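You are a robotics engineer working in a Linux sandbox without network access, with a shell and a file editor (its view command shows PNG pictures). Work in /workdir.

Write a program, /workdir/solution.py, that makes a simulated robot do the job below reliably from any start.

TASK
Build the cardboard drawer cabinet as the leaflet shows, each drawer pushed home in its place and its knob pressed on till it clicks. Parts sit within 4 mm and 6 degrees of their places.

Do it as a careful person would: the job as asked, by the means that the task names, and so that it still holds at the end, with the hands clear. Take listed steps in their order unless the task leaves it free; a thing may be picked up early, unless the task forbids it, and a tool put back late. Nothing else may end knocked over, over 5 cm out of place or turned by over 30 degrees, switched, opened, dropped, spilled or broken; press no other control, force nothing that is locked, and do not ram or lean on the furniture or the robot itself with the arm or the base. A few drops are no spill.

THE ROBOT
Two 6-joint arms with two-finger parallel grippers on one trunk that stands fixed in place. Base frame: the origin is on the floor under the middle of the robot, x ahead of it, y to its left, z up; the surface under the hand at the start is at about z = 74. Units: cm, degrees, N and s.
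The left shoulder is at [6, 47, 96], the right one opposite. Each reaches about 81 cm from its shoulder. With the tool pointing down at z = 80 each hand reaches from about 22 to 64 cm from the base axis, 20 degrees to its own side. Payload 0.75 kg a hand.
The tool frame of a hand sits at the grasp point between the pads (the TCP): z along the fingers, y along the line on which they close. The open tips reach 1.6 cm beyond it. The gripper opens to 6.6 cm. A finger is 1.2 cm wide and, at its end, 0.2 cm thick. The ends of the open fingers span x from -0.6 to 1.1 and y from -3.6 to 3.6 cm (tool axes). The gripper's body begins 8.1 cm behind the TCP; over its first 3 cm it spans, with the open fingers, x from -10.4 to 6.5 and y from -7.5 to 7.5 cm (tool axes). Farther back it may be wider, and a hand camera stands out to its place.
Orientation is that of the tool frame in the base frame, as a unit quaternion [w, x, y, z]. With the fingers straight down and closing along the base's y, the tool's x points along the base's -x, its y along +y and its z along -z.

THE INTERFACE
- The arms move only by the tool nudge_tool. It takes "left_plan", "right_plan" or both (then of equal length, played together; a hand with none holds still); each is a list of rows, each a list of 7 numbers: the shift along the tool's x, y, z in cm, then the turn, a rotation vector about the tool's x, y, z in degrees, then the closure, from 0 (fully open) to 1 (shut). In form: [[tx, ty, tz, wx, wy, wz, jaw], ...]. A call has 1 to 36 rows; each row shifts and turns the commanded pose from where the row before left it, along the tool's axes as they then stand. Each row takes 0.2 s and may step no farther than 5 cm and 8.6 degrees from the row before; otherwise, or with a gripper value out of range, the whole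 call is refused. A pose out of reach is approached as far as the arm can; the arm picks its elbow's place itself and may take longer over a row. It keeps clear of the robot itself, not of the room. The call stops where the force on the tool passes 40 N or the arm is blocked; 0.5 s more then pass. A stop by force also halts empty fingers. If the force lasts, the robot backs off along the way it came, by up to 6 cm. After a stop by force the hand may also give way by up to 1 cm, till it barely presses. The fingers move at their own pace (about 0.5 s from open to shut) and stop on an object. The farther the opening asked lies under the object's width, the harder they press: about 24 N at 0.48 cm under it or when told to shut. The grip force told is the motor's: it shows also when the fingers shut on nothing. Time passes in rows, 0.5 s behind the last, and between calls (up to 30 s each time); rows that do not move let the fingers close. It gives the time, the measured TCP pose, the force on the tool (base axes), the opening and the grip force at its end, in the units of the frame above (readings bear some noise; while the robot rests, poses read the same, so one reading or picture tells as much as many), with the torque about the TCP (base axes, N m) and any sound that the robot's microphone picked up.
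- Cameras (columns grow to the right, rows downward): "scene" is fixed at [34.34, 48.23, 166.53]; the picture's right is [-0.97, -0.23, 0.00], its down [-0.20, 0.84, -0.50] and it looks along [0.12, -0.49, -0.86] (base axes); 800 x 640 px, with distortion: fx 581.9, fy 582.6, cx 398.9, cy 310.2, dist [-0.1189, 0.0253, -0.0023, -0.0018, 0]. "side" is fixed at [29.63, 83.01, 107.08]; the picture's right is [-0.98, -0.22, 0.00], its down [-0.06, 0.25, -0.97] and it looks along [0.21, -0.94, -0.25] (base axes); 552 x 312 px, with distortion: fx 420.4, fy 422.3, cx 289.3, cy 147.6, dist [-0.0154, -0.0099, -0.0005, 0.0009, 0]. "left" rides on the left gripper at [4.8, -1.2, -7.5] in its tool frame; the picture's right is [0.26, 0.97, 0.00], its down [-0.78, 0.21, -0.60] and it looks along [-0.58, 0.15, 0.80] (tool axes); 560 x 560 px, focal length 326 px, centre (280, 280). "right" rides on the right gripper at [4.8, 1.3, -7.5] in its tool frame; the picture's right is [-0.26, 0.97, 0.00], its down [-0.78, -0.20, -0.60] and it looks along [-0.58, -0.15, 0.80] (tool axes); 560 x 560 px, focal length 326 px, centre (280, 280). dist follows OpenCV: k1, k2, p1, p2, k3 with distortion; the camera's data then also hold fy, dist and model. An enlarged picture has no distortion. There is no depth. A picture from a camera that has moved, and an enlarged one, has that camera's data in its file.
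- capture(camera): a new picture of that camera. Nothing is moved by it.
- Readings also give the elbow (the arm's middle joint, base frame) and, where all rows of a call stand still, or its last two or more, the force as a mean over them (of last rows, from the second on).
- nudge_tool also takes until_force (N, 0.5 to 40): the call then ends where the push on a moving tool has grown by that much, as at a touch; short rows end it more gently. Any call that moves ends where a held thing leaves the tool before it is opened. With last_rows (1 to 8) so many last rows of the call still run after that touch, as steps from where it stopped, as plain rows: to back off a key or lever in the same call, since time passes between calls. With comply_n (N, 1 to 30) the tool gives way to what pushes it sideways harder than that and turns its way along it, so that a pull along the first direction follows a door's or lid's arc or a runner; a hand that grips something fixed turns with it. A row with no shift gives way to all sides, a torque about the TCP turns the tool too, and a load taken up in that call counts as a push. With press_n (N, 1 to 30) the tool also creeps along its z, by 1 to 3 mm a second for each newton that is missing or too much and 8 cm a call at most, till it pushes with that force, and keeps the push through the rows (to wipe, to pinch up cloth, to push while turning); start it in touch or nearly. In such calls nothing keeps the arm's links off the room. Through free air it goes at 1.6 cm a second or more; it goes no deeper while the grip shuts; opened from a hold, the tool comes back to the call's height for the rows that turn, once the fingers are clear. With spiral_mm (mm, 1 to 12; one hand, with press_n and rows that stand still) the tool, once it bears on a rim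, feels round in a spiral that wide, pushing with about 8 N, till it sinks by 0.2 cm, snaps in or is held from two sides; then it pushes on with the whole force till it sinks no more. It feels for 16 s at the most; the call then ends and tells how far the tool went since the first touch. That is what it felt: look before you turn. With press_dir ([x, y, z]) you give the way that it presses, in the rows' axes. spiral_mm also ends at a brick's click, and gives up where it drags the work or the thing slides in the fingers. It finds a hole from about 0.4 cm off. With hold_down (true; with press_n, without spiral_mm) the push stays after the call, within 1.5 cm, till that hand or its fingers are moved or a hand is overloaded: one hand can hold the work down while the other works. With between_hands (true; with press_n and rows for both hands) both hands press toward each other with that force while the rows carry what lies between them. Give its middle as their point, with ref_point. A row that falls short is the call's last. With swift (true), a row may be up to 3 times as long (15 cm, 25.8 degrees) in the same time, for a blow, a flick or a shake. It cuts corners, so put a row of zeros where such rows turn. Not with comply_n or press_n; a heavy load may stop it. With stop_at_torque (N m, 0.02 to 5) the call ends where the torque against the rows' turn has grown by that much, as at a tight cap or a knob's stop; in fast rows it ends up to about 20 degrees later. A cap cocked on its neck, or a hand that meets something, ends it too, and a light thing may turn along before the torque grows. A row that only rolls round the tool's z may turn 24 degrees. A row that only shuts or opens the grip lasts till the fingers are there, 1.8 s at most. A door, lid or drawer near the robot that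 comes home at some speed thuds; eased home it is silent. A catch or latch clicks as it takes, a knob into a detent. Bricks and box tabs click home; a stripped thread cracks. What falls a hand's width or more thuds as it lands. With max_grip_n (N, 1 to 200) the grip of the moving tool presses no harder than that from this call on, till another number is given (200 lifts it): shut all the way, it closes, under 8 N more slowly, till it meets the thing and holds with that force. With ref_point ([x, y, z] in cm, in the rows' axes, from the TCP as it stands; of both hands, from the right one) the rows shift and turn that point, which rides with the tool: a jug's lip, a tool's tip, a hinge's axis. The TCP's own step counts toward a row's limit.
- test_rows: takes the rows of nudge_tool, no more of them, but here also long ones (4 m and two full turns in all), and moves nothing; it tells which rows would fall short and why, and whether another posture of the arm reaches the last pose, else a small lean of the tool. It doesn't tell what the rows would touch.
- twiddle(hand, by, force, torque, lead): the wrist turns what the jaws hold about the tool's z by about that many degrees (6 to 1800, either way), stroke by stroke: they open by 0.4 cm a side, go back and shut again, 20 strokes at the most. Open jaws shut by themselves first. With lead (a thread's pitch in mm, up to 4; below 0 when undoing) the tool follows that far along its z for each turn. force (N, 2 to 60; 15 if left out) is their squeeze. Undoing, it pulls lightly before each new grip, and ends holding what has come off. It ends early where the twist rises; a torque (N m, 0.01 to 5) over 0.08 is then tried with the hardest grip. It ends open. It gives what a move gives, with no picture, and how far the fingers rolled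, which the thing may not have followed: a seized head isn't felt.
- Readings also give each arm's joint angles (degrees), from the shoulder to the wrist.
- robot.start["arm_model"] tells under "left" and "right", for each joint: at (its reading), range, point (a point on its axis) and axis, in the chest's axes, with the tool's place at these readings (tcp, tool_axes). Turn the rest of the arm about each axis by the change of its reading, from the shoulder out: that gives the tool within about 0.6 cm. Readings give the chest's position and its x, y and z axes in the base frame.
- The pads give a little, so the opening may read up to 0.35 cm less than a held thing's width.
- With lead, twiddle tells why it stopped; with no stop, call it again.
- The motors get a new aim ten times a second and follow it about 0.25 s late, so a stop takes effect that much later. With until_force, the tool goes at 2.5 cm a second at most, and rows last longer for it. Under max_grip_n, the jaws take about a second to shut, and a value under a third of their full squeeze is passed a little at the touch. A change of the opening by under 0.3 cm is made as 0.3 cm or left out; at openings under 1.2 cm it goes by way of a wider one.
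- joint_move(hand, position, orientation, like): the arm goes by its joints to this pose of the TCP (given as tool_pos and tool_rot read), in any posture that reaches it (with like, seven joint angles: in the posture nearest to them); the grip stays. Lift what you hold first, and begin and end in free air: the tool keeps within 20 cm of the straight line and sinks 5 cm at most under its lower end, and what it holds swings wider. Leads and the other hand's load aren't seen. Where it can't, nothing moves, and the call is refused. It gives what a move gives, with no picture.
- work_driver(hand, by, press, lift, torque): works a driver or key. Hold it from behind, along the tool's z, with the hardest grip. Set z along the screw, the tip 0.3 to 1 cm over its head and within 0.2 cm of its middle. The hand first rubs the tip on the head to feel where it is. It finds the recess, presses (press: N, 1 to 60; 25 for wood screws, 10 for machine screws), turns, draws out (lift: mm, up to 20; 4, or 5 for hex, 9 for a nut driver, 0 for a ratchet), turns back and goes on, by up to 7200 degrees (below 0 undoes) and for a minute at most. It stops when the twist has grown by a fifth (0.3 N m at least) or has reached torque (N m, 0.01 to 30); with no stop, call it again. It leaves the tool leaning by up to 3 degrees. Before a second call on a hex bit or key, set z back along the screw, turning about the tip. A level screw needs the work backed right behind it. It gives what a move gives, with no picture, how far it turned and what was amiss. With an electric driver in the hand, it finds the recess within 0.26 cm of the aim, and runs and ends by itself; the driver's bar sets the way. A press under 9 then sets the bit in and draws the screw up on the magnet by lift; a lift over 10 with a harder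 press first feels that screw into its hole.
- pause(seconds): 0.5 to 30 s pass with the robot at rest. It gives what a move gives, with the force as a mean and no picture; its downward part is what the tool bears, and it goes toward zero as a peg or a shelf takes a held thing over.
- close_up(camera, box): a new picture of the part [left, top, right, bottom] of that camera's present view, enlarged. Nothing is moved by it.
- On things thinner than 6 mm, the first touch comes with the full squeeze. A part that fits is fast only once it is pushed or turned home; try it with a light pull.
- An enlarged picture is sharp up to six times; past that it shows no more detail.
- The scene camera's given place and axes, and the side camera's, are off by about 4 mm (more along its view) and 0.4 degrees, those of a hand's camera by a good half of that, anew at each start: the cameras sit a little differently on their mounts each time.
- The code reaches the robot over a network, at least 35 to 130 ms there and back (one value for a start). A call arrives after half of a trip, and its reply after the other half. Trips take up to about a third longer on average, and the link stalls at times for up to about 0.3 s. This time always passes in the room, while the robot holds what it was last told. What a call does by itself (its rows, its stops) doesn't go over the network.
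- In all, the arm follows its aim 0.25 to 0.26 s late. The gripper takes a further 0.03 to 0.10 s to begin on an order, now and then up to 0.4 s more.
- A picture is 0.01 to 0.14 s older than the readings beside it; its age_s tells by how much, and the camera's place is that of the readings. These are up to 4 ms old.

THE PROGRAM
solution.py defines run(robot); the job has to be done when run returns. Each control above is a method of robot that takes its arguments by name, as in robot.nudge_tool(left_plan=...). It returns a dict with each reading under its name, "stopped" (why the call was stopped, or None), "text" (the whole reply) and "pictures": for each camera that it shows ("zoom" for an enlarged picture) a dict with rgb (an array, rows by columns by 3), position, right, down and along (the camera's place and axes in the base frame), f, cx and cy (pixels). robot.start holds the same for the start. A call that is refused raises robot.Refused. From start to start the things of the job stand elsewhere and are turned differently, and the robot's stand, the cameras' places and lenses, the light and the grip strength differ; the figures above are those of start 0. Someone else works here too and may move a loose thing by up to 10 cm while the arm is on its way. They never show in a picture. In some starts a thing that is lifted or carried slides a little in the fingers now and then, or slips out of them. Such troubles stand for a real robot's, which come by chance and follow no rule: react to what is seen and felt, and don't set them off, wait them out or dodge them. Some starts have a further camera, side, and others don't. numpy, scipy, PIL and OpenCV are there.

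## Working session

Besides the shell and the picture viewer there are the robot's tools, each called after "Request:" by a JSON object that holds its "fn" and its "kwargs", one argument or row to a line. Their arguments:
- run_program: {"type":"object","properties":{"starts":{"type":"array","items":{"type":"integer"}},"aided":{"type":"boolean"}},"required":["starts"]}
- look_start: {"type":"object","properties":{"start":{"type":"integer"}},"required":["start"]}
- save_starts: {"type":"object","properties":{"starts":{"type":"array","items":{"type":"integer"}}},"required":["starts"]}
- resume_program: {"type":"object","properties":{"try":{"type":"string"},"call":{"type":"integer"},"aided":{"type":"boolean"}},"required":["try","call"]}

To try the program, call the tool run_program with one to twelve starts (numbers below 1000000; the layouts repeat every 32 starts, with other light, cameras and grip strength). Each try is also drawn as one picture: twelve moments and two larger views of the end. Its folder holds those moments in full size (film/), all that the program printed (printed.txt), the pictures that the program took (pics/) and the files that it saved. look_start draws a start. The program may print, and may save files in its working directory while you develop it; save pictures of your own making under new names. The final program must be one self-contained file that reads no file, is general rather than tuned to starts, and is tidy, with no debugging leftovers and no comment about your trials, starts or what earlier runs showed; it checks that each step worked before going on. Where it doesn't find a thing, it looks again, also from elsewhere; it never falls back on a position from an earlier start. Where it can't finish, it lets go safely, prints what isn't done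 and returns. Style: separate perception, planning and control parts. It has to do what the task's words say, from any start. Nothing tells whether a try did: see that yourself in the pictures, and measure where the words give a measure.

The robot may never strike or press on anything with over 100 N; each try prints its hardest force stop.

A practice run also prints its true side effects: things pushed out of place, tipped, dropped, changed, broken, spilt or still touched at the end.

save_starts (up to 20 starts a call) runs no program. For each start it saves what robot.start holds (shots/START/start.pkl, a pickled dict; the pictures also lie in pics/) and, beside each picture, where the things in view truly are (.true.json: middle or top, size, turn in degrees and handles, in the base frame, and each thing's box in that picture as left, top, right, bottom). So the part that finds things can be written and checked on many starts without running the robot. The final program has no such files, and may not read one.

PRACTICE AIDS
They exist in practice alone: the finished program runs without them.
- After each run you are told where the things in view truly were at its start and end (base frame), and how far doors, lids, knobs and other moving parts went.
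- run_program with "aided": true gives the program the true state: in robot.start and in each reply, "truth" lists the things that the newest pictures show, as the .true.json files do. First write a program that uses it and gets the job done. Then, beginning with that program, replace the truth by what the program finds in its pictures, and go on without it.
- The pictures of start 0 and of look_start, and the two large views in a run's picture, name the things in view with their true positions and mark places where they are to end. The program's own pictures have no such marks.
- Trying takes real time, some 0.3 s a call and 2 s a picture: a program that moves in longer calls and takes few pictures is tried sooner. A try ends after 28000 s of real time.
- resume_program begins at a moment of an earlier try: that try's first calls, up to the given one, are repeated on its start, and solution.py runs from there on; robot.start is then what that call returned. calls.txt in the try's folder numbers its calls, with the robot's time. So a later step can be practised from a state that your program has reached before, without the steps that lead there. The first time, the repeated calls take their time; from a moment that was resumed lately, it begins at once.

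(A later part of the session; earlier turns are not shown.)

```bash
cd /workdir; cat solution.py; wc -l src/*.py; ls dev runs | head -80
```

```text
import sys
sys.path.insert(0,'/workdir/dev'); sys.path.insert(0,'/workdir/src')
import l_job as M, hooks
def run(robot):
    hooks.run(M,robot,stop=('blue knob',))
   233 src/a_geometry.py
   250 src/b_parts.py
   275 src/c_edges.py
   249 src/d_belief.py
   261 src/e1_search.py
   173 src/e2_eyes.py
   101 src/e_search.py
    90 src/f_kinematics.py
    56 src/g2_site.py
   415 src/g_planner.py
   136 src/h_control.py
    89 src/i_motion.py
   109 src/j_scout.py
   143 src/k2_fitting.py
   103 src/k_skills.py
   107 src/l_job.py
  2790 total
dev:
__pycache__
a7.py
a7b.py
a8.py
a9.py
c6.py
col.pkl
col1.py
col2.py
col3.py
e6.py
ed.py
fake.py
g2.py
g3.py
g4.py
g_drawer.py
g_finger.py
g_plinth.py
gfit.py
hooks.py
l6.py
log.txt
m1.py
meas.py
p6.pkl
p6.py
pl9.py
plot.py
s1.py
s2.py
s3.py
s4.py
simple.py
site1.py
site2.py
surv.py
t1.py
t2.py
t3.py
tm.py
tm2.py
tm3.py
why.py

runs:
003_start0
004_start0
005_start0
005_start1
005_start12
005_start26
005_start35
005_start46
005_start6
005_start7
006_start0
006_start19
006_start23
006_start5
007_start0
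007_start19
008_start0
008_start19
009_start0
009_start19
010_start0
010_start19
011_start0
011_start19
012_start0
012_start12
012_start14
012_start24
012_start3
012_start31
012_start5
012_start7
013_start0
```

```bash
cd /workdir; cat src/a_geometry.py src/b_parts.py
```

```text
import functools
import heapq
import itertools
import math
from dataclasses import dataclass, field, replace

import cv2
import numpy as np
from scipy import ndimage
from scipy.sparse import csgraph
from scipy.spatial import cKDTree
from scipy.spatial.transform import Rotation

# =============================================================================
# Geometry: poses are 4 x 4 matrices, lengths are in cm
# =============================================================================

X, Y, Z = np.eye(3)
DEG = math.pi / 180


def unit(v):
    v = np.asarray(v, float)
    return v / np.maximum(np.linalg.norm(v, axis=-1, keepdims=True), 1e-12)


def pose(position=(0, 0, 0), rotation=None):
    T = np.eye(4)
    T[:3, 3] = position
    if rotation is not None:
        T[:3, :3] = rotation
    return T


def shift(x=0.0, y=0.0, z=0.0):
    return pose((x, y, z))


def rotation(vector):
    return cv2.Rodrigues(np.asarray(vector, float))[0]


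def rotation_vector(R):
    return Rotation.from_matrix(R[..., :3, :3]).as_rotvec()


def turn(axis, degrees):
    return pose(rotation=rotation(np.asarray(axis, float) * degrees * DEG))


def inverse(T):
    out = np.zeros_like(T)
    out[..., :3, :3] = np.swapaxes(T[..., :3, :3], -1, -2)
    out[..., :3, 3] = -np.einsum("...ji,...j->...i", T[..., :3, :3], T[..., :3, 3])
    out[..., 3, 3] = 1
    return out


def apply(T, points):
    return np.asarray(points, float) @ T[:3, :3].T + T[:3, 3]


def moved(T, step):
    """T after a small step (shift, rotation vector) along its own axes."""
    return T @ pose(step[:3], rotation(step[3:]))


def step_between(A, B):
    """The step along A's axes that leads to B."""
    D = inverse(A) @ B
    return np.concatenate([D[..., :3, 3], rotation_vector(D)], axis=-1)


def gap_between(A, B):
    """Distance (cm) and angle (degrees) between two poses."""
    step = step_between(A, B)
    return np.linalg.norm(step[:3]), np.linalg.norm(step[3:]) / DEG


def blend(A, B, share):
    return moved(A, share * step_between(A, B))


def lifted(T, vector):
    """T shifted along the world's axes."""
    return pose(vector) @ T


def heading(vector):
    return math.degrees(math.atan2(vector[1], vector[0]))


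def direction(degrees):
    return np.array([math.cos(degrees * DEG), math.sin(degrees * DEG), 0.0])


def flat_pose(x, y, z, yaw):
    return shift(x, y, z) @ turn(Z, yaw)


def frame(position, z_axis, y_axis):
    z_axis = unit(z_axis)
    x_axis = unit(np.cross(y_axis, z_axis))
    return pose(position, np.column_stack([x_axis, np.cross(z_axis, x_axis), z_axis]))


def cross_matrix(v):
    return np.array([[0, -v[2], v[1]], [v[2], 0, -v[0]], [-v[1], v[0], 0.0]])


def step_map(T):
    """Maps a step along the axes of A to the same motion as a step of A @ T."""
    Rt = T[:3, :3].T
    return np.block([[Rt, -Rt @ cross_matrix(T[:3, 3])], [np.zeros((3, 3)), Rt]])


def tone(rgb):
    """Brightness and two colour ratios, as logarithms."""
    rgb = np.asarray(rgb, np.float32)
    r, g, b = np.moveaxis(np.log(rgb + 16), -1, 0)
    return np.stack([np.log(rgb.mean(-1) + 12), 1.3 * (r - g), (r + g) / 2 - b], axis=-1)


def shaded(paints, shade):
    """The tones of paints in so much shade (a logarithm); shade also makes them warmer."""
    shade = np.asarray(shade, np.float32)[..., None]
    return tone(paints * np.exp(-shade)) + np.clip(shade / 0.8, 0, 1) * np.float32([0, 0.08, 0.135])


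@dataclass
class Solid:
    """A convex piece with a paint for each face. Of a round one only the outline shows as an edge."""

    vertices: np.ndarray
    faces: list
    paints: list
    round: bool = False

    def placed(self, T):
        return Solid(apply(T, self.vertices), self.faces, self.paints, self.round)


FLUTES = (128, 100, 66)


def fluted(board, axis):
    """Marks a board's two faces across the axis as cut edges, whose pattern has no one colour."""
    across = [np.ptp(board.vertices[face, axis]) == 0 for face in board.faces]
    return replace(board, paints=[FLUTES if cut else paint for cut, paint in zip(across, board.paints)])


def loft(rings, paint, round=False, cap=None):
    """A solid through rings of points; cap is another paint for the last ring's face."""
    n, m = len(rings[0]), len(rings)
    faces = [list(range(n)), list(range((m - 1) * n, m * n))]
    for k, i in itertools.product(range(m - 1), range(n)):
        j = (i + 1) % n
        faces.append([k * n + i, k * n + j, (k + 1) * n + j, (k + 1) * n + i])
    return Solid(np.concatenate(rings).astype(float), faces, [paint, cap or paint] + [paint] * (len(faces) - 2), round)


def prism(outline, axis, span, paint, cap=None):
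    """The outline (in the two other axes, in their order) drawn out along an axis."""
    return loft([np.insert(np.array(outline, float), axis, w, axis=1) for w in span], paint, cap=cap)


def box(xs, ys, zs, paint, top=None):
    return prism([(xs[0], ys[0]), (xs[1], ys[0]), (xs[1], ys[1]), (xs[0], ys[1])], 2, zs, paint, top)


def lathe(profile, paint, sides=20):
    """A body of revolution about z from (radius, height) pairs."""
    a = np.arange(sides) * 2 * math.pi / sides
    swell = 2 / (1 + math.cos(math.pi / sides))
    rings = [np.column_stack([swell * r * np.cos(a), swell * r * np.sin(a), np.full(sides, h)]) for r, h in profile]
    return loft(rings, paint, round=True)


class Shape:
    """A rigid thing made of convex pieces, with its face planes and edges."""

    def __init__(self, solids):
        self.solids = solids
        planes, first, paints, ends, sides, creases = [], [], [], [], [], []
        for solid in solids:
            first.append(len(planes))
            paints += solid.paints
            V, middle, owner = solid.vertices, solid.vertices.mean(0), {}
            for face in solid.faces:
                P = V[face]
                normal = unit(np.cross(P, np.roll(P, -1, 0)).sum(0))
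                normal *= np.sign(normal @ (P[0] - middle))
                planes.append([*normal, -normal @ P.mean(0)])
                for i, j in zip(face, face[1:] + face[:1]):
                    other = owner.pop((min(i, j), max(i, j)), None)
                    if other is None:
                        owner[min(i, j), max(i, j)] = normal
                    else:
                        ends.append([V[i], V[j]])
                        sides.append([normal, other])
                        creases.append(not solid.round or normal @ other < 0.4)
        self.planes, self.first, self.paints = np.array(planes), np.array(first), np.array(paints, np.float32)
        self.ends, self.sides, self.creases = np.array(ends), np.array(sides), np.array(creases)
        self.vertices = np.concatenate([s.vertices for s in solids])
        self.low, self.high = self.vertices.min(0), self.vertices.max(0)
        self.middle = (self.low + self.high) / 2
        self.radius = np.linalg.norm(self.vertices - self.middle, axis=1).max()
        self.plain = np.any(self.paints != FLUTES, axis=1)
        self.planes32 = self.planes.astype(np.float32)

    def cast(self, origin, rays, shrink=0.0):
        """For rays origin + t * ray: the t of the first hit (inf for none) and the plane hit."""
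        reach = np.full(len(rays), np.inf)
        plane = np.zeros(len(rays), int)
        to_middle = self.middle - origin
        along = rays @ to_middle / np.einsum("ij,ij->i", rays, rays)
        near = np.flatnonzero(np.linalg.norm(rays * along[:, None] - to_middle, axis=1) < self.radius + abs(shrink))
        if len(near) == 0:
            return reach, plane
        height = (self.planes[:, :3] @ origin + self.planes[:, 3] + shrink).astype(np.float32)
        rate = self.planes32[:, :3] @ rays[near].T.astype(np.float32)
        rate[np.abs(rate) < 1e-7] = 1e-7
        t = -height[:, None] / rate
        entry, leave = np.where(rate < 0, t, -np.inf), np.where(rate > 0, t, np.inf)
        t_in, t_out = np.maximum.reduceat(entry, self.first), np.minimum.reduceat(leave, self.first)
        best = np.where((t_in < t_out) & (t_out > 0), t_in, np.inf).min(0)
        reach[near], plane[near] = best, np.argmax(entry == best, axis=0)
        return reach, plane

    def clearance(self, points):
        """A lower bound of each point's distance from the shape; below 0 inside it."""
        height = self.planes32[:, :3] @ points.T.astype(np.float32) + self.planes32[:, 3:]
        return np.maximum.reduceat(height, self.first).min(0)
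from a_geometry import *  # dev

# =============================================================================
# The kit and the robot's hands: shapes, grasps and the leaflet's steps
# The cabinet's axes: x to the right as seen from its front, y to its back, z up.
# =============================================================================

WOOD, CARD, DRAWER_CARD = (208, 184, 146), (146, 114, 76), (192, 165, 124)
WHITE, ORANGE, TEAL, DARK = (213, 214, 216), (190, 140, 98), (90, 126, 113), (38, 38, 40)
FRONTS = {"blue": (46, 93, 187), "green": (57, 139, 75), "red": (182, 53, 48), "yellow": (232, 191, 44), "white": WHITE}

TABLE_TOP, TRAY_TOP = 74.0, 74.6
FULL_OPENING, FINGERTIP = 6.6, np.array([0.3, 0.0, 1.57])
LOWER_FLOOR, UPPER_FLOOR, WALL_HEIGHT = 2.0, 8.2, 5.6
LOWER_WALLS, UPPER_WALLS = (-9.6, 0.0, 9.6), (-9.6, -3.2, 3.2, 9.6)
RAIL_SPAN, BACK_LINE, DECK_SHIFT, PEG_LENGTH, RACK_PITCH = (-4.535, 3.63), 4.48, -0.74, 0.72, 3.9
HALF_TURNS = [np.eye(4), turn(X, 180), turn(Y, 180), turn(Z, 180)]


def finger_tips(opening):
    """The tapered ends of both fingers."""
    solids = []
    for s in (-1, 1):
        y = opening / 2 + 0.05
        tip = [(-0.17, s * y, 1.57), (0.82, s * y, 1.57), (0.82, s * (y + 0.08), 1.57), (-0.17, s * (y + 0.08), 1.57)]
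        root = [(-2.05, s * (y + 0.5), -3.86), (1.9, s * (y + 0.5), -3.86), (2.03, s * (y + 2.08), -3.86), (-2.05, s * (y + 2.08), -3.86)]
        solids.append(loft([tip, root], DARK))
    return solids


@functools.lru_cache(maxsize=200)
def hand_shape(opening):
    """A hand without its own small camera."""
    roots = [box((-2.6, 2.9), (s * (opening / 2 + 0.45), s * (opening / 2 + 2.7)), (-8.1, -3.8), DARK) for s in (-1, 1)]
    body = [box((-2.8, 2.8), (-7.5, 7.5), (-11, -8.1), DARK), box((-3, 3), (-3, 3), (-23, -11), DARK), box((-10.8, -3), (-2.4, 2.4), (-14.5, -9), DARK)]
    return Shape(finger_tips(opening) + roots + body)


CAMERA_SHAPE = Shape([box((2.8, 6.6), (-2.5, 2.5), (-9.8, -6.9), DARK)])
LINK_SHAPE = Shape([box((-3.4, 3.4), (-3.4, 3.4), (-3, 33), DARK)])


@functools.lru_cache(maxsize=200)
def hand_balls(side, opening):
    """Balls (x, y, z, radius) that enclose a hand; those far from the tips carry a safety margin."""
    balls = []
    for z in (1.45, 1.1, 0.7, 0.2, -0.4, -1.1, -1.9, -2.8, -3.8, -5.0, -6.3, -7.5):
        back = min(1.57 - z, 6.2)
        inner, radius = opening / 2 + 0.06 * back, 0.11 + 0.155 * back
        low, high = -0.4 - 0.34 * back + radius, 0.9 + 0.2 * back + 0.9 * (z < -4) - radius
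        balls += [(x, s * (inner + radius), z, radius) for x in np.linspace(low, high, 4 if z > 0 else 3) for s in (-1, 1)]
    body = [(x, y, -9.55, 1.75) for x in (-1.3, 1.3) for y in np.linspace(-6.1, 6.1, 6)]
    body += [(0, 0, -13, 3.0), (0, 0, -16.5, 3.4), (0, 0, -20, 4.0), (-5, 0, -13, 1.8)]
    body += [(x, y, z, 1.8) for x, z in ((-7.1, -11.9), (-9.2, -11.0)) for y in (-1, 1)]
    across = 1.25 if side == "right" else -1.25
    body += [(5.3, across, -8.2, 1.3), (3.6, across, -9, 1.0)]
    return np.vstack([balls, np.array(body) + [0, 0, 0, 0.6]])


@dataclass(eq=False)
class Grasp:
    """The tool's pose in a part's axes, the width between the fingers, their opening before, and how poor a choice it is."""

    pose: np.ndarray
    width: float
    opening: float
    cost: float
    squeeze: float = 200.0


def pinches(tip, closing, approach, tilts, width, cost=0.0, gap=0.9, rise=0.0, squeeze=200.0):
    """Grasps with the fingertips at a point and the hand swung about the closing line; rise lifts tilted tips off a floor."""
    grasps = []
    for tilt, way in itertools.product(tilts, (1, -1)):
        point = np.array(tip) - approach * rise * abs(math.sin(tilt * DEG))
        T = frame(point, rotation(closing * tilt * DEG) @ approach, way * closing) @ pose(-FINGERTIP)
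        grasps.append(Grasp(T, width, min(width + 2 * gap, FULL_OPENING), cost + (tilt / 60) ** 2, squeeze))
    return grasps


class Model:
    """A thing to look for: its shape, the sides that can point up when it rests, and the moves after which it looks much the same."""

    def __init__(self, name, solids, ups, lookalikes=()):
        self.name, self.shape = name, Shape(solids)
        self.rests = [self.resting(unit(up)) for up in ups]
        self.lookalikes = [pose(self.shape.middle) @ move @ pose(-self.shape.middle) for move in lookalikes]
        points = np.concatenate([np.linspace(a, b, 2 + int(np.linalg.norm(b - a))) for a, b in self.shape.ends])
        self.points = points[np.unique(np.round(points / 0.9), axis=0, return_index=True)[1]]

    def resting(self, up):
        """The pose in which it rests over the origin of a level top."""
        T = inverse(frame(self.shape.middle, up, Y if abs(up[1]) < 0.8 else np.cross(up, X)))
        return shift(z=-apply(T, self.shape.vertices)[:, 2].min()) @ T


class Kind(Model):
    """A sort of part, with its grasps, the turns that leave it the same, and the side that tells it from its look-alikes."""

    def __init__(self, name, solids, grasps, ups, lookalikes=(), telling=Z, symmetries=(np.eye(4),)):
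        super().__init__(name, solids, ups, lookalikes)
        self.telling, self.symmetries = telling, list(symmetries)
        self.grasps = [replace(g, pose=S @ g.pose) for g in grasps if self.leaves_room(g) for S in self.symmetries]
        distinct = np.unique([np.round(g.pose, 2).ravel() + 0.0 for g in self.grasps], axis=0, return_index=True)[1]
        self.grasps = [self.grasps[i] for i in sorted(distinct)]
        self.grasp_poses = np.array([g.pose for g in self.grasps])
        self.grasp_costs = np.array([g.cost for g in self.grasps])
        twins = [np.abs((inverse(S) @ self.grasp_poses)[:, None] - self.grasp_poses).sum((2, 3)).argmin(1) for S in self.symmetries]
        self.twins = {grasp: [(S, self.grasps[twin[i]]) for S, twin in zip(self.symmetries, twins)] for i, grasp in enumerate(self.grasps)}

    def leaves_room(self, grasp):
        balls = hand_balls("right", grasp.opening)
        return np.all(self.shape.clearance(apply(grasp.pose, balls[:, :3])) > balls[:, 3] - 0.05)


def rail(inner, outward, base, height, axis, span):
    """A strip beside a slot, chamfered toward it; a height below 0 hangs down."""
    top, outer = base + height, inner + 0.41 * outward
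    outline = [(inner, base), (outer, base), (outer, top), (outer - 0.17 * outward, top), (inner, top - math.copysign(0.38, height))]
    return prism(outline, axis, span, WOOD)


def slots(middles, base, height, axis=1, span=RAIL_SPAN):
    return [rail(middle + 0.335 * s, s, base, height, axis, span) for middle in middles for s in (-1, 1)]


def wall_slots(middles, floor):
    return slots(middles, floor, 1.1) + [rail(-5.045, -1, floor, 0.84, 0, (x - 0.3, x + 0.3)) for x in middles]


def plinth_kind():
    solids = [box((-10.6, 10.6), (-5.655, 5.655), (0.3, LOWER_FLOOR), WOOD), *wall_slots(LOWER_WALLS, LOWER_FLOOR)]
    solids.append(rail(BACK_LINE + 0.335, 1, LOWER_FLOOR, 1.41, 0, (-10, 10)))
    for s in (-1, 1):
        solids.append(rail(BACK_LINE - 0.335, -1, LOWER_FLOOR, 1.41, 0, (1.3 * s, 8.28 * s)))
        solids.append(rail(10 * s, s, LOWER_FLOOR, 1.1, 1, (BACK_LINE - 0.3, BACK_LINE + 0.3)))
    return Kind("plinth", solids, pinches((0, 0.1, LOWER_FLOOR + 0.08), X, -Z, range(-40, 41, 10), 1.49, rise=0.7), [Z], [turn(Z, 180)])


def panel_kind(name, length, height, places):
    """A wall or the back: x across its thickness, y along it."""
    grasps = []
    for y in places:
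        grasps += pinches((0, y, height / 2 - 1.9), X, -Z, range(-60, 61, 15), 0.6, 0.25 * y)
    grasps += pinches((0, length / 2 - 2.2, 0), X, -Y, (-30, 0, 30), 0.6, 1.0)
    if height < FULL_OPENING - 0.6:
        grasps += [g for y in (0, 2.4) for g in pinches((-0.18, y, 0), Z, -X, (-15, 0, 15), height, 2 + 0.3 * y, rise=0.5, squeeze=9)]
    solids = [fluted(box((-0.3, 0.3), (-length / 2, length / 2), (-height / 2, height / 2), CARD), 2)]
    return Kind(name, solids, grasps, [Z, X], symmetries=HALF_TURNS)


def deck_kind():
    solids = [fluted(box((-10.5, 10.5), (DECK_SHIFT - 4.8, DECK_SHIFT + 4.8), (0, 0.6), CARD), 1), *wall_slots(UPPER_WALLS, 0.6), *slots(LOWER_WALLS, 0, -0.7)]
    grasps = []
    for x in UPPER_WALLS:
        grasps += pinches((x, DECK_SHIFT, 0.68), X, -Z, range(-45, 46, 15), 1.49, 0.5 * abs(x) - 1.6, rise=0.7)
    for x in LOWER_WALLS:
        grasps += pinches((x, DECK_SHIFT, -0.08), X, Z, (-20, 0, 20), 1.49, 1 + 0.3 * abs(x), rise=0.7)
    for s in (-1, 1):
        grasps += [g for x in (-6.4, 6.4) for g in pinches((x, DECK_SHIFT + 2.8 * s, 0.3), Z, -s * Y, (-30, 0, 30), 0.6, 2.0)]
    return Kind("deck", solids, grasps, [Z, -Z], [turn(Z, 180)])


def roof_kind():
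    solids = [fluted(box((-10.6, 10.6), (-5.66, 5.66), (0, 0.6), CARD, top=WHITE), 1), box((-4.14, 4.14), (-0.67, 0.67), (1.6, 2.65), ORANGE)]
    solids += [box((2.53 * s, 3.46 * s), (-0.53, 0.53), (0.6, 1.6), ORANGE) for s in (-1, 1)]
    solids += slots(UPPER_WALLS, 0, -0.7) + slots([BACK_LINE], 0, -0.7, 0, (-10, 10))
    grasps = pinches((0, 0, 1.45), Y, -Z, range(-60, 61, 10), 1.34)
    for s in (-1, 1):
        grasps += pinches((3.2 * s, -0.5, -0.08), X, Z, (-20, 0, 20), 1.49, 2.0, rise=0.7)
        grasps += pinches((6.4 * s, -3.6, 0.3), Z, Y, (-30, 0, 30), 0.6, 2.5)
    return Kind("roof", solids, grasps, [Z, (0, 0.35, -1), (0, -0.35, -1)], [turn(Z, 180)], -Z)


def drawer_kind(colour, width):
    """A drawer's origin is at the foot of its peg."""
    half, body = width / 2, width / 2 - 0.47
    rear = [(body, 8.1), (body - 0.3, 8.4), (0.3 - body, 8.4), (-body, 8.1)]
    solids = [box((-half, half), (0, 0.34), (-2.58, 2.58), FRONTS[colour]), prism([(-body, 0.34), (body, 0.34), *rear], 2, (-2.6, -2.35), DRAWER_CARD)]
    solids += [box((s * body, s * (body - 0.25)), (0.34, 8.1), (-2.35, 1.8), DRAWER_CARD) for s in (-1, 1)]
    solids += [prism(rear, 2, (-2.6, 1.8), DRAWER_CARD), lathe([(0.24, 0), (0.24, 0.58), (0.16, PEG_LENGTH)], ORANGE, 10).placed(turn(X, 90))]
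    grasps = pinches((0, -0.08, 0), X, Y, range(-40, 41, 10), 0.48, 1.0, gap=0.7, rise=0.6)
    grasps += pinches((0, 1.3, 0), Z, Y, range(-45, 46, 15), 5.16, 0.5)
    grasps += [g for x in (0, -0.3 * width, 0.3 * width) for g in pinches((x, 0.17, 0.9), Y, -Z, (-30, 0, 30), 0.34, 2.0, gap=0.7)]
    grasps += pinches((0, 8.25, 0.2), Y, -Z, (-30, 0, 30), 0.3, 2.0, gap=0.7)
    for s in (-1, 1):
        grasps += pinches((s * (body - 0.125), 4.2, 0.2), X, -Z, range(-45, 46, 15), 0.25, 1.5, gap=0.7)
        grasps += pinches((s * (body - 1.6), 4.2, -0.4), Z, -s * X, range(-45, 46, 15), 4.4, 1.5)
    if width < FULL_OPENING - 0.6:
        for tilt in range(-50, 51, 10):
            grasps += pinches((0, 0.17, 0) + rotation(X * tilt * DEG) @ Y, X, Y, [tilt], width)
        for tip, approach in (((0, 4.2, -0.6), Z), ((0, 4.2, -0.2), -Z), ((0, 6.2, -0.4), -Y)):
            grasps += pinches(tip, X, approach, range(-45, 46, 15), 2 * body, 0.5)
    lookalikes = [turn(Y, angle) for angle in ((90, 180, 270) if width < FULL_OPENING else (180,))]
    return Kind(colour + " drawer", solids, grasps, [-Y, Z, (0, -0.1, -1), (1, -0.06, 0), (-1, -0.06, 0)], lookalikes)


def knob_kind():
    """A knob's origin is at the mouth of its hole."""
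    solids = [lathe([(0.61, 0), (0.61, 0.93)], ORANGE, 16), lathe([(0.86, 0.93), (0.86, 1.65), (0.78, 1.82), (0.61, 1.9)], ORANGE, 16)]
    grasps = []
    for tilt in range(0, 136, 15):
        approach = rotation(X * tilt * DEG) @ -Z
        grasps += pinches(1.3 * Z + 0.55 * approach, X, approach, [0], 1.72, (tilt / 60) ** 2, gap=0.7)
    for tilt in (90, 135, 180):
        approach = rotation(X * tilt * DEG) @ -Z
        grasps += pinches(0.3 * Z + 0.4 * approach, X, approach, [0], 1.22, 2.0, gap=0.7)
    return Kind("knob", solids, grasps, [Z, -Z, Y], [turn(X, 180)], X, [turn(Z, a) for a in range(0, 360, 30)])


PLINTH, DECK, ROOF, KNOB = plinth_kind(), deck_kind(), roof_kind(), knob_kind()
WALL, BACK = panel_kind("wall", 9.0, WALL_HEIGHT, (0, 1.7, 3.3)), panel_kind("back", 19.8, 11.8, (0, 2.5, 5))
DRAWERS = {colour: drawer_kind(colour, 8.7 if colour in ("blue", "green") else 5.5) for colour in FRONTS}
RACKED = [(WALL, shift(RACK_PITCH * n, 0, WALL_HEIGHT / 2)) for n in range(-3, 4)] + [(BACK, shift(0, 10, 5.9) @ turn(Z, 90))]
RACK = Model("rack", [solid.placed(T) for kind, T in RACKED for solid in kind.shape.solids], [Z], [shift(RACK_PITCH), shift(-RACK_PITCH)])


@dataclass(eq=False)
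class Place:
    """Where a part belongs on the plinth. Each entry is a way in, as shifts from that pose:
    where it begins, where to look, the last point in free air, and where the hand lets go."""

    name: str
    kind: Kind
    pose: np.ndarray
    entries: list


def leaflet():
    """The places in the order of the leaflet's steps."""
    def walls(level, xs, floor):
        entry = [(0, -2.5, 7.0), (0, -0.6, 2.8), (0, -0.08, 1.6), (0, -0.08, 0)]
        return [Place(f"{level} wall {n + 1}", WALL, shift(x, -0.42, floor + WALL_HEIGHT / 2), [entry]) for n, x in enumerate(xs)]

    places = [Place("back", BACK, shift(0, BACK_LINE, LOWER_FLOOR + 5.9) @ turn(Z, 90), [[(0, 0, 5.5), (0, 0, 3.0), (0, 0, 1.8), (0, 0, 0)]])]
    places += walls("lower", LOWER_WALLS, LOWER_FLOOR)
    places.append(Place("deck", DECK, shift(z=UPPER_FLOOR - 0.6), [[(0, -3.0, 5.0), (0, -0.7, 2.3), (0, -0.03, 1.1), (0, -0.03, 0)]]))
    places += walls("upper", UPPER_WALLS, UPPER_FLOOR)
    places.append(Place("roof", ROOF, shift(z=UPPER_FLOOR + WALL_HEIGHT), [[(0, 0, 4.5), (0, 0, 2.3), (0, 0, 1.1), (0, 0, 0)]]))
    cells = {"blue": (-4.8, LOWER_FLOOR), "green": (4.8, LOWER_FLOOR), "red": (-6.4, UPPER_FLOOR), "yellow": (0, UPPER_FLOOR), "white": (6.4, UPPER_FLOOR)}
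    fronts = {colour: shift(x, RAIL_SPAN[0] - 0.34, floor + 2.6) for colour, (x, floor) in cells.items()}
    entries = [[(0, -11.5, 2.5), (0, -10.4, 0.55), (0, -9.5, 0.5), (0, -short, 0.15 + 0.04 * short)] for short in (0, 1.4, 2.6, 4.0)]
    places += [Place(colour + " drawer", DRAWERS[colour], T, entries) for colour, T in fronts.items()]
    entry = [(0, -5.0, 1.0), (0, -2.2, 0), (0, -PEG_LENGTH - 0.35, 0), (0, 0, 0)]
    return places + [Place(colour + " knob", KNOB, T @ turn(X, 90), [entry]) for colour, T in fronts.items()]


LEAFLET = leaflet()
PUSHES = pinches((0, 0, 0), X, Y, range(-60, 61, 10), 2.4, gap=0, rise=0.55)
HOLDS = [g for x in (-6.5, 0, 6.5) for closing in (X, Y) for g in pinches((x, -3.2, 0.6), closing, -Z, range(-40, 41, 10), 0.0, 0.1 * abs(x), gap=0, rise=0.5)]
```

Request:
{"fn": "run_program", "kwargs": {
  "starts": [0,5,14,12],
  "aided": true
}}

```text
start 0: the program ran to its end; ended at 875 s after 694 calls; force stops 0; side effects: cab top is still touched; picture: runs/014_start0/film.png
truly, at the start (base frame, cm): cabinet plinth middle [54.2, -1.8, 75.7], turned 26.0 degrees; cabinet wall middle [53.8, 36.9, 77.4], turned -90.0 degrees; cabinet wall middle [53.8, 33.0, 77.4], turned -90.0 degrees; cabinet wall middle [53.8, 29.1, 77.4], turned -90.0 degrees; cabinet wall middle [53.8, 25.2, 77.4], turned -90.0 degrees; cabinet wall middle [53.8, 21.3, 77.4], turned -90.0 degrees; cabinet wall middle [53.8, 17.4, 77.4], turned -90.0 degrees; cabinet wall middle [53.8, 13.5, 77.4], turned -90.0 degrees; cabinet back middle [63.8, 25.2, 80.5], turned -90.0 degrees; cabinet deck middle [64.1, -28.7, 75.8], turned 102.0 degrees; cabinet roof middle [40.7, 25.2, 76.3], turned -90.0 degrees; wide blue drawer middle [50.9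, -39.8, 79.1], turned -88.0 degrees; wide green drawer middle [50.4, -27.8, 79.1], turned -88.0 degrees; narrow red drawer middle [42.6, -34.1, 79.1], turned -88.0 degrees; narrow yellow drawer middle [45.7, -50.2, 78.8], turned -170.0 degrees; narrow white drawer middle [42.3, -23.3, 79.1], turned -127.0 degrees
truly, at the end (base frame, cm): cabinet plinth middle [50.5, -2.4, 75.7], turned -90.0 degrees; cabinet wall middle [50.1, -11.9, 85.0], turned -90.0 degrees; cabinet wall middle [50.2, -5.5, 85.0], turned -90.0 degrees; cabinet wall middle [50.2, 0.8, 85.0], turned -90.0 degrees; cabinet wall middle [50.3, 7.3, 85.0], turned -90.0 degrees; cabinet wall middle [50.1, -12.0, 78.8], turned 89.0 degrees; cabinet wall middle [50.0, -2.4, 78.8], turned -90.0 degrees; cabinet wall middle [50.2, 7.2, 78.8], turned -91.0 degrees; cabinet back middle [55.0, -2.5, 81.9], turned -90.0 degrees; cabinet deck middle [49.7, -2.3, 82.1], turned -90.0 degrees; cabinet roof middle [50.3, -2.3, 90.1], turned 90.0 degrees; wide blue drawer middle [50.9, -39.8, 79.1], turned -88.0 degrees; wide green drawer middle [50.4, -27.8, 79.1], turned -88.0 degrees; narrow red drawer middle [42.6, -34.1, 79.1], turned -88.0 degrees; narrow yellow drawer middle [45.7, -50.2, 78.8], turned -170.0 degrees; narrow white drawer middle [42.3, -23.3, 79.1], turned -127.0 degrees
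Setback: the right hand shut to 1.0 cm on the roof
Setback: the right hand shut to 1.1 cm on the roof
Setback: the right hand does not see the roof
Setback: the right hand shut to 1.0 cm on the roof
Setback: the right hand shut to 1.1 cm on the roof
Setback: the right hand shut to 1.1 cm on the roof
Setback: the right hand shut to 1.1 cm on the roof
Setback: the right hand shut to 1.1 cm on the roof
Setback: the right arm finds no way
Setback: the roof does not go in
^^^^^^^^^^^^^
  File "/workdir/src/l_job.py", line 26, in persist
    return task(*arguments)
  File "/workdir/src/l_job.py", line 84, in fill
    self.skills.fit(thing, place, self.carry(thing, lambda: self.planner.route_to_place(thing, place, self.shunned)))
    ~~~~~~~~~~~~~~~^^^^^^^^^^^^^^^^^^^^^^^^^^^^^^^^^^^^^^^^^^^^^^^^^^^^^^^^^^^^^^^^^^^^^^^^^^^^^^^^^^^^^^^^^^^^^^^^^^
  File "/workdir/dev/hooks.py", line 98, in g
    r=f(self,*a,**k)
  File "/workdir/src/k2_fitting.py", line 95, in fit
    raise Setback(f"the {thing.kind.name} does not go in")
i_motion.Setback: the roof does not go in

start 5: the program ran to its end; ended at 1244 s after 808 calls; force stops 0; side effects: cab drawer yellow broken; picture: runs/014_start5/film.png
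truly, at the start (base frame, cm): cabinet plinth middle [52.5, -10.8, 75.7], turned 99.0 degrees; cabinet wall middle [48.8, 31.9, 77.4], turned -90.0 degrees; cabinet wall middle [48.8, 28.0, 77.4], turned -90.0 degrees; cabinet wall middle [48.8, 24.1, 77.4], turned -90.0 degrees; cabinet wall middle [48.8, 20.2, 77.4], turned -90.0 degrees; cabinet wall middle [48.8, 16.3, 77.4], turned -90.0 degrees; cabinet wall middle [48.8, 12.4, 77.4], turned -90.0 degrees; cabinet wall middle [48.8, 8.5, 77.4], turned -90.0 degrees; cabinet back middle [58.8, 20.2, 80.5], turned -90.0 degrees; cabinet deck middle [57.8, -46.6, 75.8], turned 98.0 degrees; cabinet roof middle [33.7, 18.0, 76.3], turned 90.0 degrees; wide blue drawer middle [45.8, -45.8, 79.1], turned -90.0 degrees; wide green drawer middle [45.8, -33.8, 79.1], turned -90.0 degrees; narrow red drawer middle [37.8, -39.8, 79.1], turned -90.0 degrees; narrow yellow drawer middle [37.7, -56.0, 78.8], turned 170.0 degrees; narrow white drawer middle [36.5, -23.1, 78.9], turned 169.0 degrees
truly, at the end (base frame, cm): cabinet plinth middle [54.0, -10.7, 75.7], turned -107.0 degrees; cabinet wall middle [51.3, -19.9, 85.0], turned -107.0 degrees; cabinet wall middle [53.2, -13.8, 85.0], turned -107.0 degrees; cabinet wall middle [55.1, -7.7, 85.0], turned -107.0 degrees; cabinet wall middle [56.9, -1.6, 85.0], turned -107.0 degrees; cabinet wall middle [50.8, -19.8, 78.8], turned 73.0 degrees; cabinet wall middle [53.6, -10.6, 78.8], turned -107.0 degrees; cabinet wall middle [56.4, -1.4, 78.8], turned -107.0 degrees; cabinet back middle [58.8, -12.1, 81.9], turned 73.0 degrees; cabinet deck middle [53.8, -10.6, 82.1], turned -107.0 degrees; cabinet roof middle [54.9, -11.0, 88.8], turned -107.0 degrees; wide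 blue drawer middle [54.3, -5.6, 78.6], turned -107.0 degrees; wide green drawer middle [51.6, -14.9, 78.6], turned -107.0 degrees; narrow red drawer middle [54.8, -4.3, 84.8], turned -108.0 degrees; narrow yellow drawer middle [38.2, -56.4, 78.8], turned 171.0 degrees; narrow white drawer middle [36.5, -23.1, 78.9], turned 169.0 degrees
Setback: the cabinet is not where it was
Setback: the roof is not to be seen in the right hand
Setback: the roof does not go in as it is held
Setback: the right hand shut to 3.2 cm on the yellow drawer
Setback: the yellow drawer is not where it was
Setback: the yellow drawer is not where it was
Setback: the yellow drawer lies otherwise than it seemed
Setback: the yellow drawer is not where it was
Setback: the right hand shut to 2.8 cm on the yellow drawer
Setback: the right hand shut to 2.1 cm on the yellow drawer
Setback: the yellow drawer is not where it was
Setback: the yellow drawer is not where it was
Setback: the yellow drawer is not where it was
    self.skills.fit(thing, place, self.carry(thing, lambda: self.planner.route_to_place(thing, place, self.shunned)))
                                  ~~~~~~~~~~^^^^^^^^^^^^^^^^^^^^^^^^^^^^^^^^^^^^^^^^^^^^^^^^^^^^^^^^^^^^^^^^^^^^^^^^
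  File "/workdir/src/l_job.py", line 51, in carry
    self.skills.pick(thing, *strokes)
    ~~~~~~~~~~~~~~~~^^^^^^^^^^^^^^^^^
  File "/workdir/dev/hooks.py", line 98, in g
    r=f(self,*a,**k)
  File "/workdir/src/k_skills.py", line 56, in pick
    raise Setback(f"the {thing.kind.name} is not where it was")
i_motion.Setback: the yellow drawer is not where it was

start 14: the program ran to its end; ended at 650 s after 503 calls; force stops 0; side effects: cab wall0 is still touched; picture: runs/014_start14/film.png
truly, at the start (base frame, cm): cabinet plinth middle [50.6, -3.4, 75.7], turned -69.0 degrees; cabinet wall middle [48.3, 36.9, 77.4], turned -87.0 degrees; cabinet wall middle [48.5, 33.0, 77.4], turned -87.0 degrees; cabinet wall middle [48.7, 29.1, 77.4], turned -87.0 degrees; cabinet wall middle [48.8, 25.2, 77.4], turned -87.0 degrees; cabinet wall middle [49.0, 21.3, 77.4], turned -87.0 degrees; cabinet wall middle [49.2, 17.4, 77.4], turned -87.0 degrees; cabinet wall middle [49.4, 13.5, 77.4], turned -87.0 degrees; cabinet back middle [58.8, 25.7, 80.5], turned -87.0 degrees; cabinet deck middle [60.7, -35.8, 75.8], turned 175.0 degrees; cabinet roof middle [36.6, 26.6, 76.3], turned 92.0 degrees; wide blue drawer middle [44.5, -42.0, 79.1], turned -97.0 degrees; wide green drawer middle [46.0, -30.1, 79.1], turned -97.0 degrees; narrow red drawer middle [36.2, -17.5, 78.5], turned -28.0 degrees; narrow yellow drawer middle [35.7, -46.8, 79.1], turned -161.0 degrees; narrow white drawer middle [37.2, -36.3, 79.1], turned -61.0 degrees
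truly, at the end (base frame, cm): cabinet plinth middle [50.3, -1.6, 75.7], turned -90.0 degrees; cabinet wall middle [35.8, -6.0, 93.4], turned -147.0 degrees; cabinet wall middle [50.0, -4.8, 85.0], turned -90.0 degrees; cabinet wall middle [49.8, 1.6, 85.0], turned -90.0 degrees; cabinet wall middle [49.6, 8.0, 85.0], turned 90.0 degrees; cabinet wall middle [49.9, -11.1, 78.8], turned -90.0 degrees; cabinet wall middle [49.9, -1.6, 78.8], turned -90.0 degrees; cabinet wall middle [49.9, 8.1, 78.8], turned -90.0 degrees; cabinet back middle [54.8, -1.5, 81.9], turned -90.0 degrees; cabinet deck middle [49.5, -1.6, 82.1], turned -90.0 degrees; cabinet roof middle [36.6, 26.5, 76.3], turned 92.0 degrees; wide blue drawer middle [44.5, -42.1, 79.1], turned -97.0 degrees; wide green drawer middle [46.0, -30.1, 79.1], turned -97.0 degrees; narrow red drawer middle [36.2, -17.5, 78.5], turned -28.0 degrees; narrow yellow drawer middle [35.7, -46.8, 79.1], turned -161.0 degrees; narrow white drawer middle [37.2, -36.3, 79.1], turned -61.0 degrees
Setback: the deck is not where it was
Setback: the wall lies otherwise than it seemed
Setback: the wall does not go in
Setback: the left arm finds no way
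Setback: the left arm finds no way
Setback: the left arm finds no way
Setback: the left arm finds no way
Setback: the left arm finds no way
Setback: the left arm finds no way
Setback: the left arm finds no way
Setback: the left arm finds no way
Setback: the left arm finds no way
Setback: the left arm finds no way
e 67, in fit
    stroke, near = self.line_up(thing, place, stroke)
                   ~~~~~~~~~~~~^^^^^^^^^^^^^^^^^^^^^^
  File "/workdir/src/k2_fitting.py", line 43, in line_up
    near = self.post_watcher(thing, stroke)
  File "/workdir/dev/hooks.py", line 98, in g
    r=f(self,*a,**k)
  File "/workdir/src/k2_fitting.py", line 36, in post_watcher
    self.motion.go(watcher, angles, FULL_OPENING)
    ~~~~~~~~~~~~~~^^^^^^^^^^^^^^^^^^^^^^^^^^^^^^^
  File "/workdir/src/i_motion.py", line 47, in go
    raise Setback(f"the {hand.side} arm finds no way")
i_motion.Setback: the left arm finds no way

start 12: the program ran to its end; ended at 707 s after 460 calls; force stops 0; side effects: cab wall0 is still touched; picture: runs/014_start12/film.png
truly, at the start (base frame, cm): cabinet plinth middle [51.9, -4.7, 75.7], turned -139.0 degrees; cabinet wall middle [51.8, 35.8, 77.4], turned -87.0 degrees; cabinet wall middle [52.0, 31.9, 77.4], turned -87.0 degrees; cabinet wall middle [52.2, 28.0, 77.4], turned -87.0 degrees; cabinet wall middle [52.4, 24.2, 77.4], turned -87.0 degrees; cabinet wall middle [52.6, 20.3, 77.4], turned -87.0 degrees; cabinet wall middle [52.8, 16.4, 77.4], turned -87.0 degrees; cabinet wall middle [53.0, 12.5, 77.4], turned -87.0 degrees; cabinet back middle [62.4, 24.7, 80.5], turned -87.0 degrees; cabinet deck middle [65.5, -42.2, 75.8], turned -78.0 degrees; cabinet roof middle [39.3, 23.5, 76.3], turned -87.0 degrees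; wide blue drawer middle [50.8, -40.8, 79.1], turned -90.0 degrees; wide green drawer middle [50.8, -28.8, 79.1], turned -90.0 degrees; narrow red drawer middle [42.8, -34.8, 79.1], turned -90.0 degrees; narrow yellow drawer middle [44.0, -55.9, 76.5], turned -89.0 degrees; narrow white drawer middle [42.8, -25.6, 79.1], turned -90.0 degrees
truly, at the end (base frame, cm): cabinet plinth middle [49.9, -3.3, 75.7], turned -90.0 degrees; cabinet wall middle [49.0, -12.9, 87.0], turned -90.0 degrees; cabinet wall middle [49.5, -6.6, 85.0], turned -90.0 degrees; cabinet wall middle [49.3, -0.2, 85.0], turned -90.0 degrees; cabinet wall middle [49.4, 6.2, 85.0], turned -90.0 degrees; cabinet wall middle [49.4, -12.9, 78.8], turned 90.0 degrees; cabinet wall middle [49.4, -3.3, 78.8], turned -90.0 degrees; cabinet wall middle [49.3, 6.3, 78.8], turned -90.0 degrees; cabinet back middle [54.4, -3.3, 81.9], turned -90.0 degrees; cabinet deck middle [49.0, -3.4, 82.1], turned -90.0 degrees; cabinet roof middle [39.2, 23.5, 76.3], turned -87.0 degrees; wide blue drawer middle [50.8, -40.8, 79.1], turned -90.0 degrees; wide green drawer middle [50.8, -28.8, 79.1], turned -90.0 degrees; narrow red drawer middle [42.8, -34.8, 79.1], turned -90.0 degrees; narrow yellow drawer middle [44.0, -55.9, 76.5], turned -89.0 degrees; narrow white drawer middle [42.8, -25.6, 79.1], turned -90.0 degrees
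Setback: the cabinet is not where it was
Setback: the cabinet is not where it was
Setback: the cabinet is not where it was
Setback: the cabinet is not where it was
Setback: the cabinet is not where it was
Setback: the cabinet is not where it was
Setback: the cabinet is not where it was
Setback: the cabinet is not where it was
Setback: the cabinet is not where it was
Setback: the cabinet is not where it was
^^^^^^^^^^^^^^^^^^^^^^^^^^^^^^^^^^^^^^^^^^^^^^^^^^^
  File "/workdir/dev/hooks.py", line 98, in g
    r=f(self,*a,**k)
  File "/workdir/src/k2_fitting.py", line 80, in fit
    self.compare(hand, near)
    ~~~~~~~~~~~~^^^^^^^^^^^^
  File "/workdir/src/k2_fitting.py", line 25, in compare
    if not self.measure_load(hand, self.look_at_work(hand.load, cameras)):
                                   ~~~~~~~~~~~~~~~~~^^^^^^^^^^^^^^^^^^^^
  File "/workdir/src/k2_fitting.py", line 17, in look_at_work
    raise Setback("the cabinet is not where it was")
i_motion.Setback: the cabinet is not where it was
```

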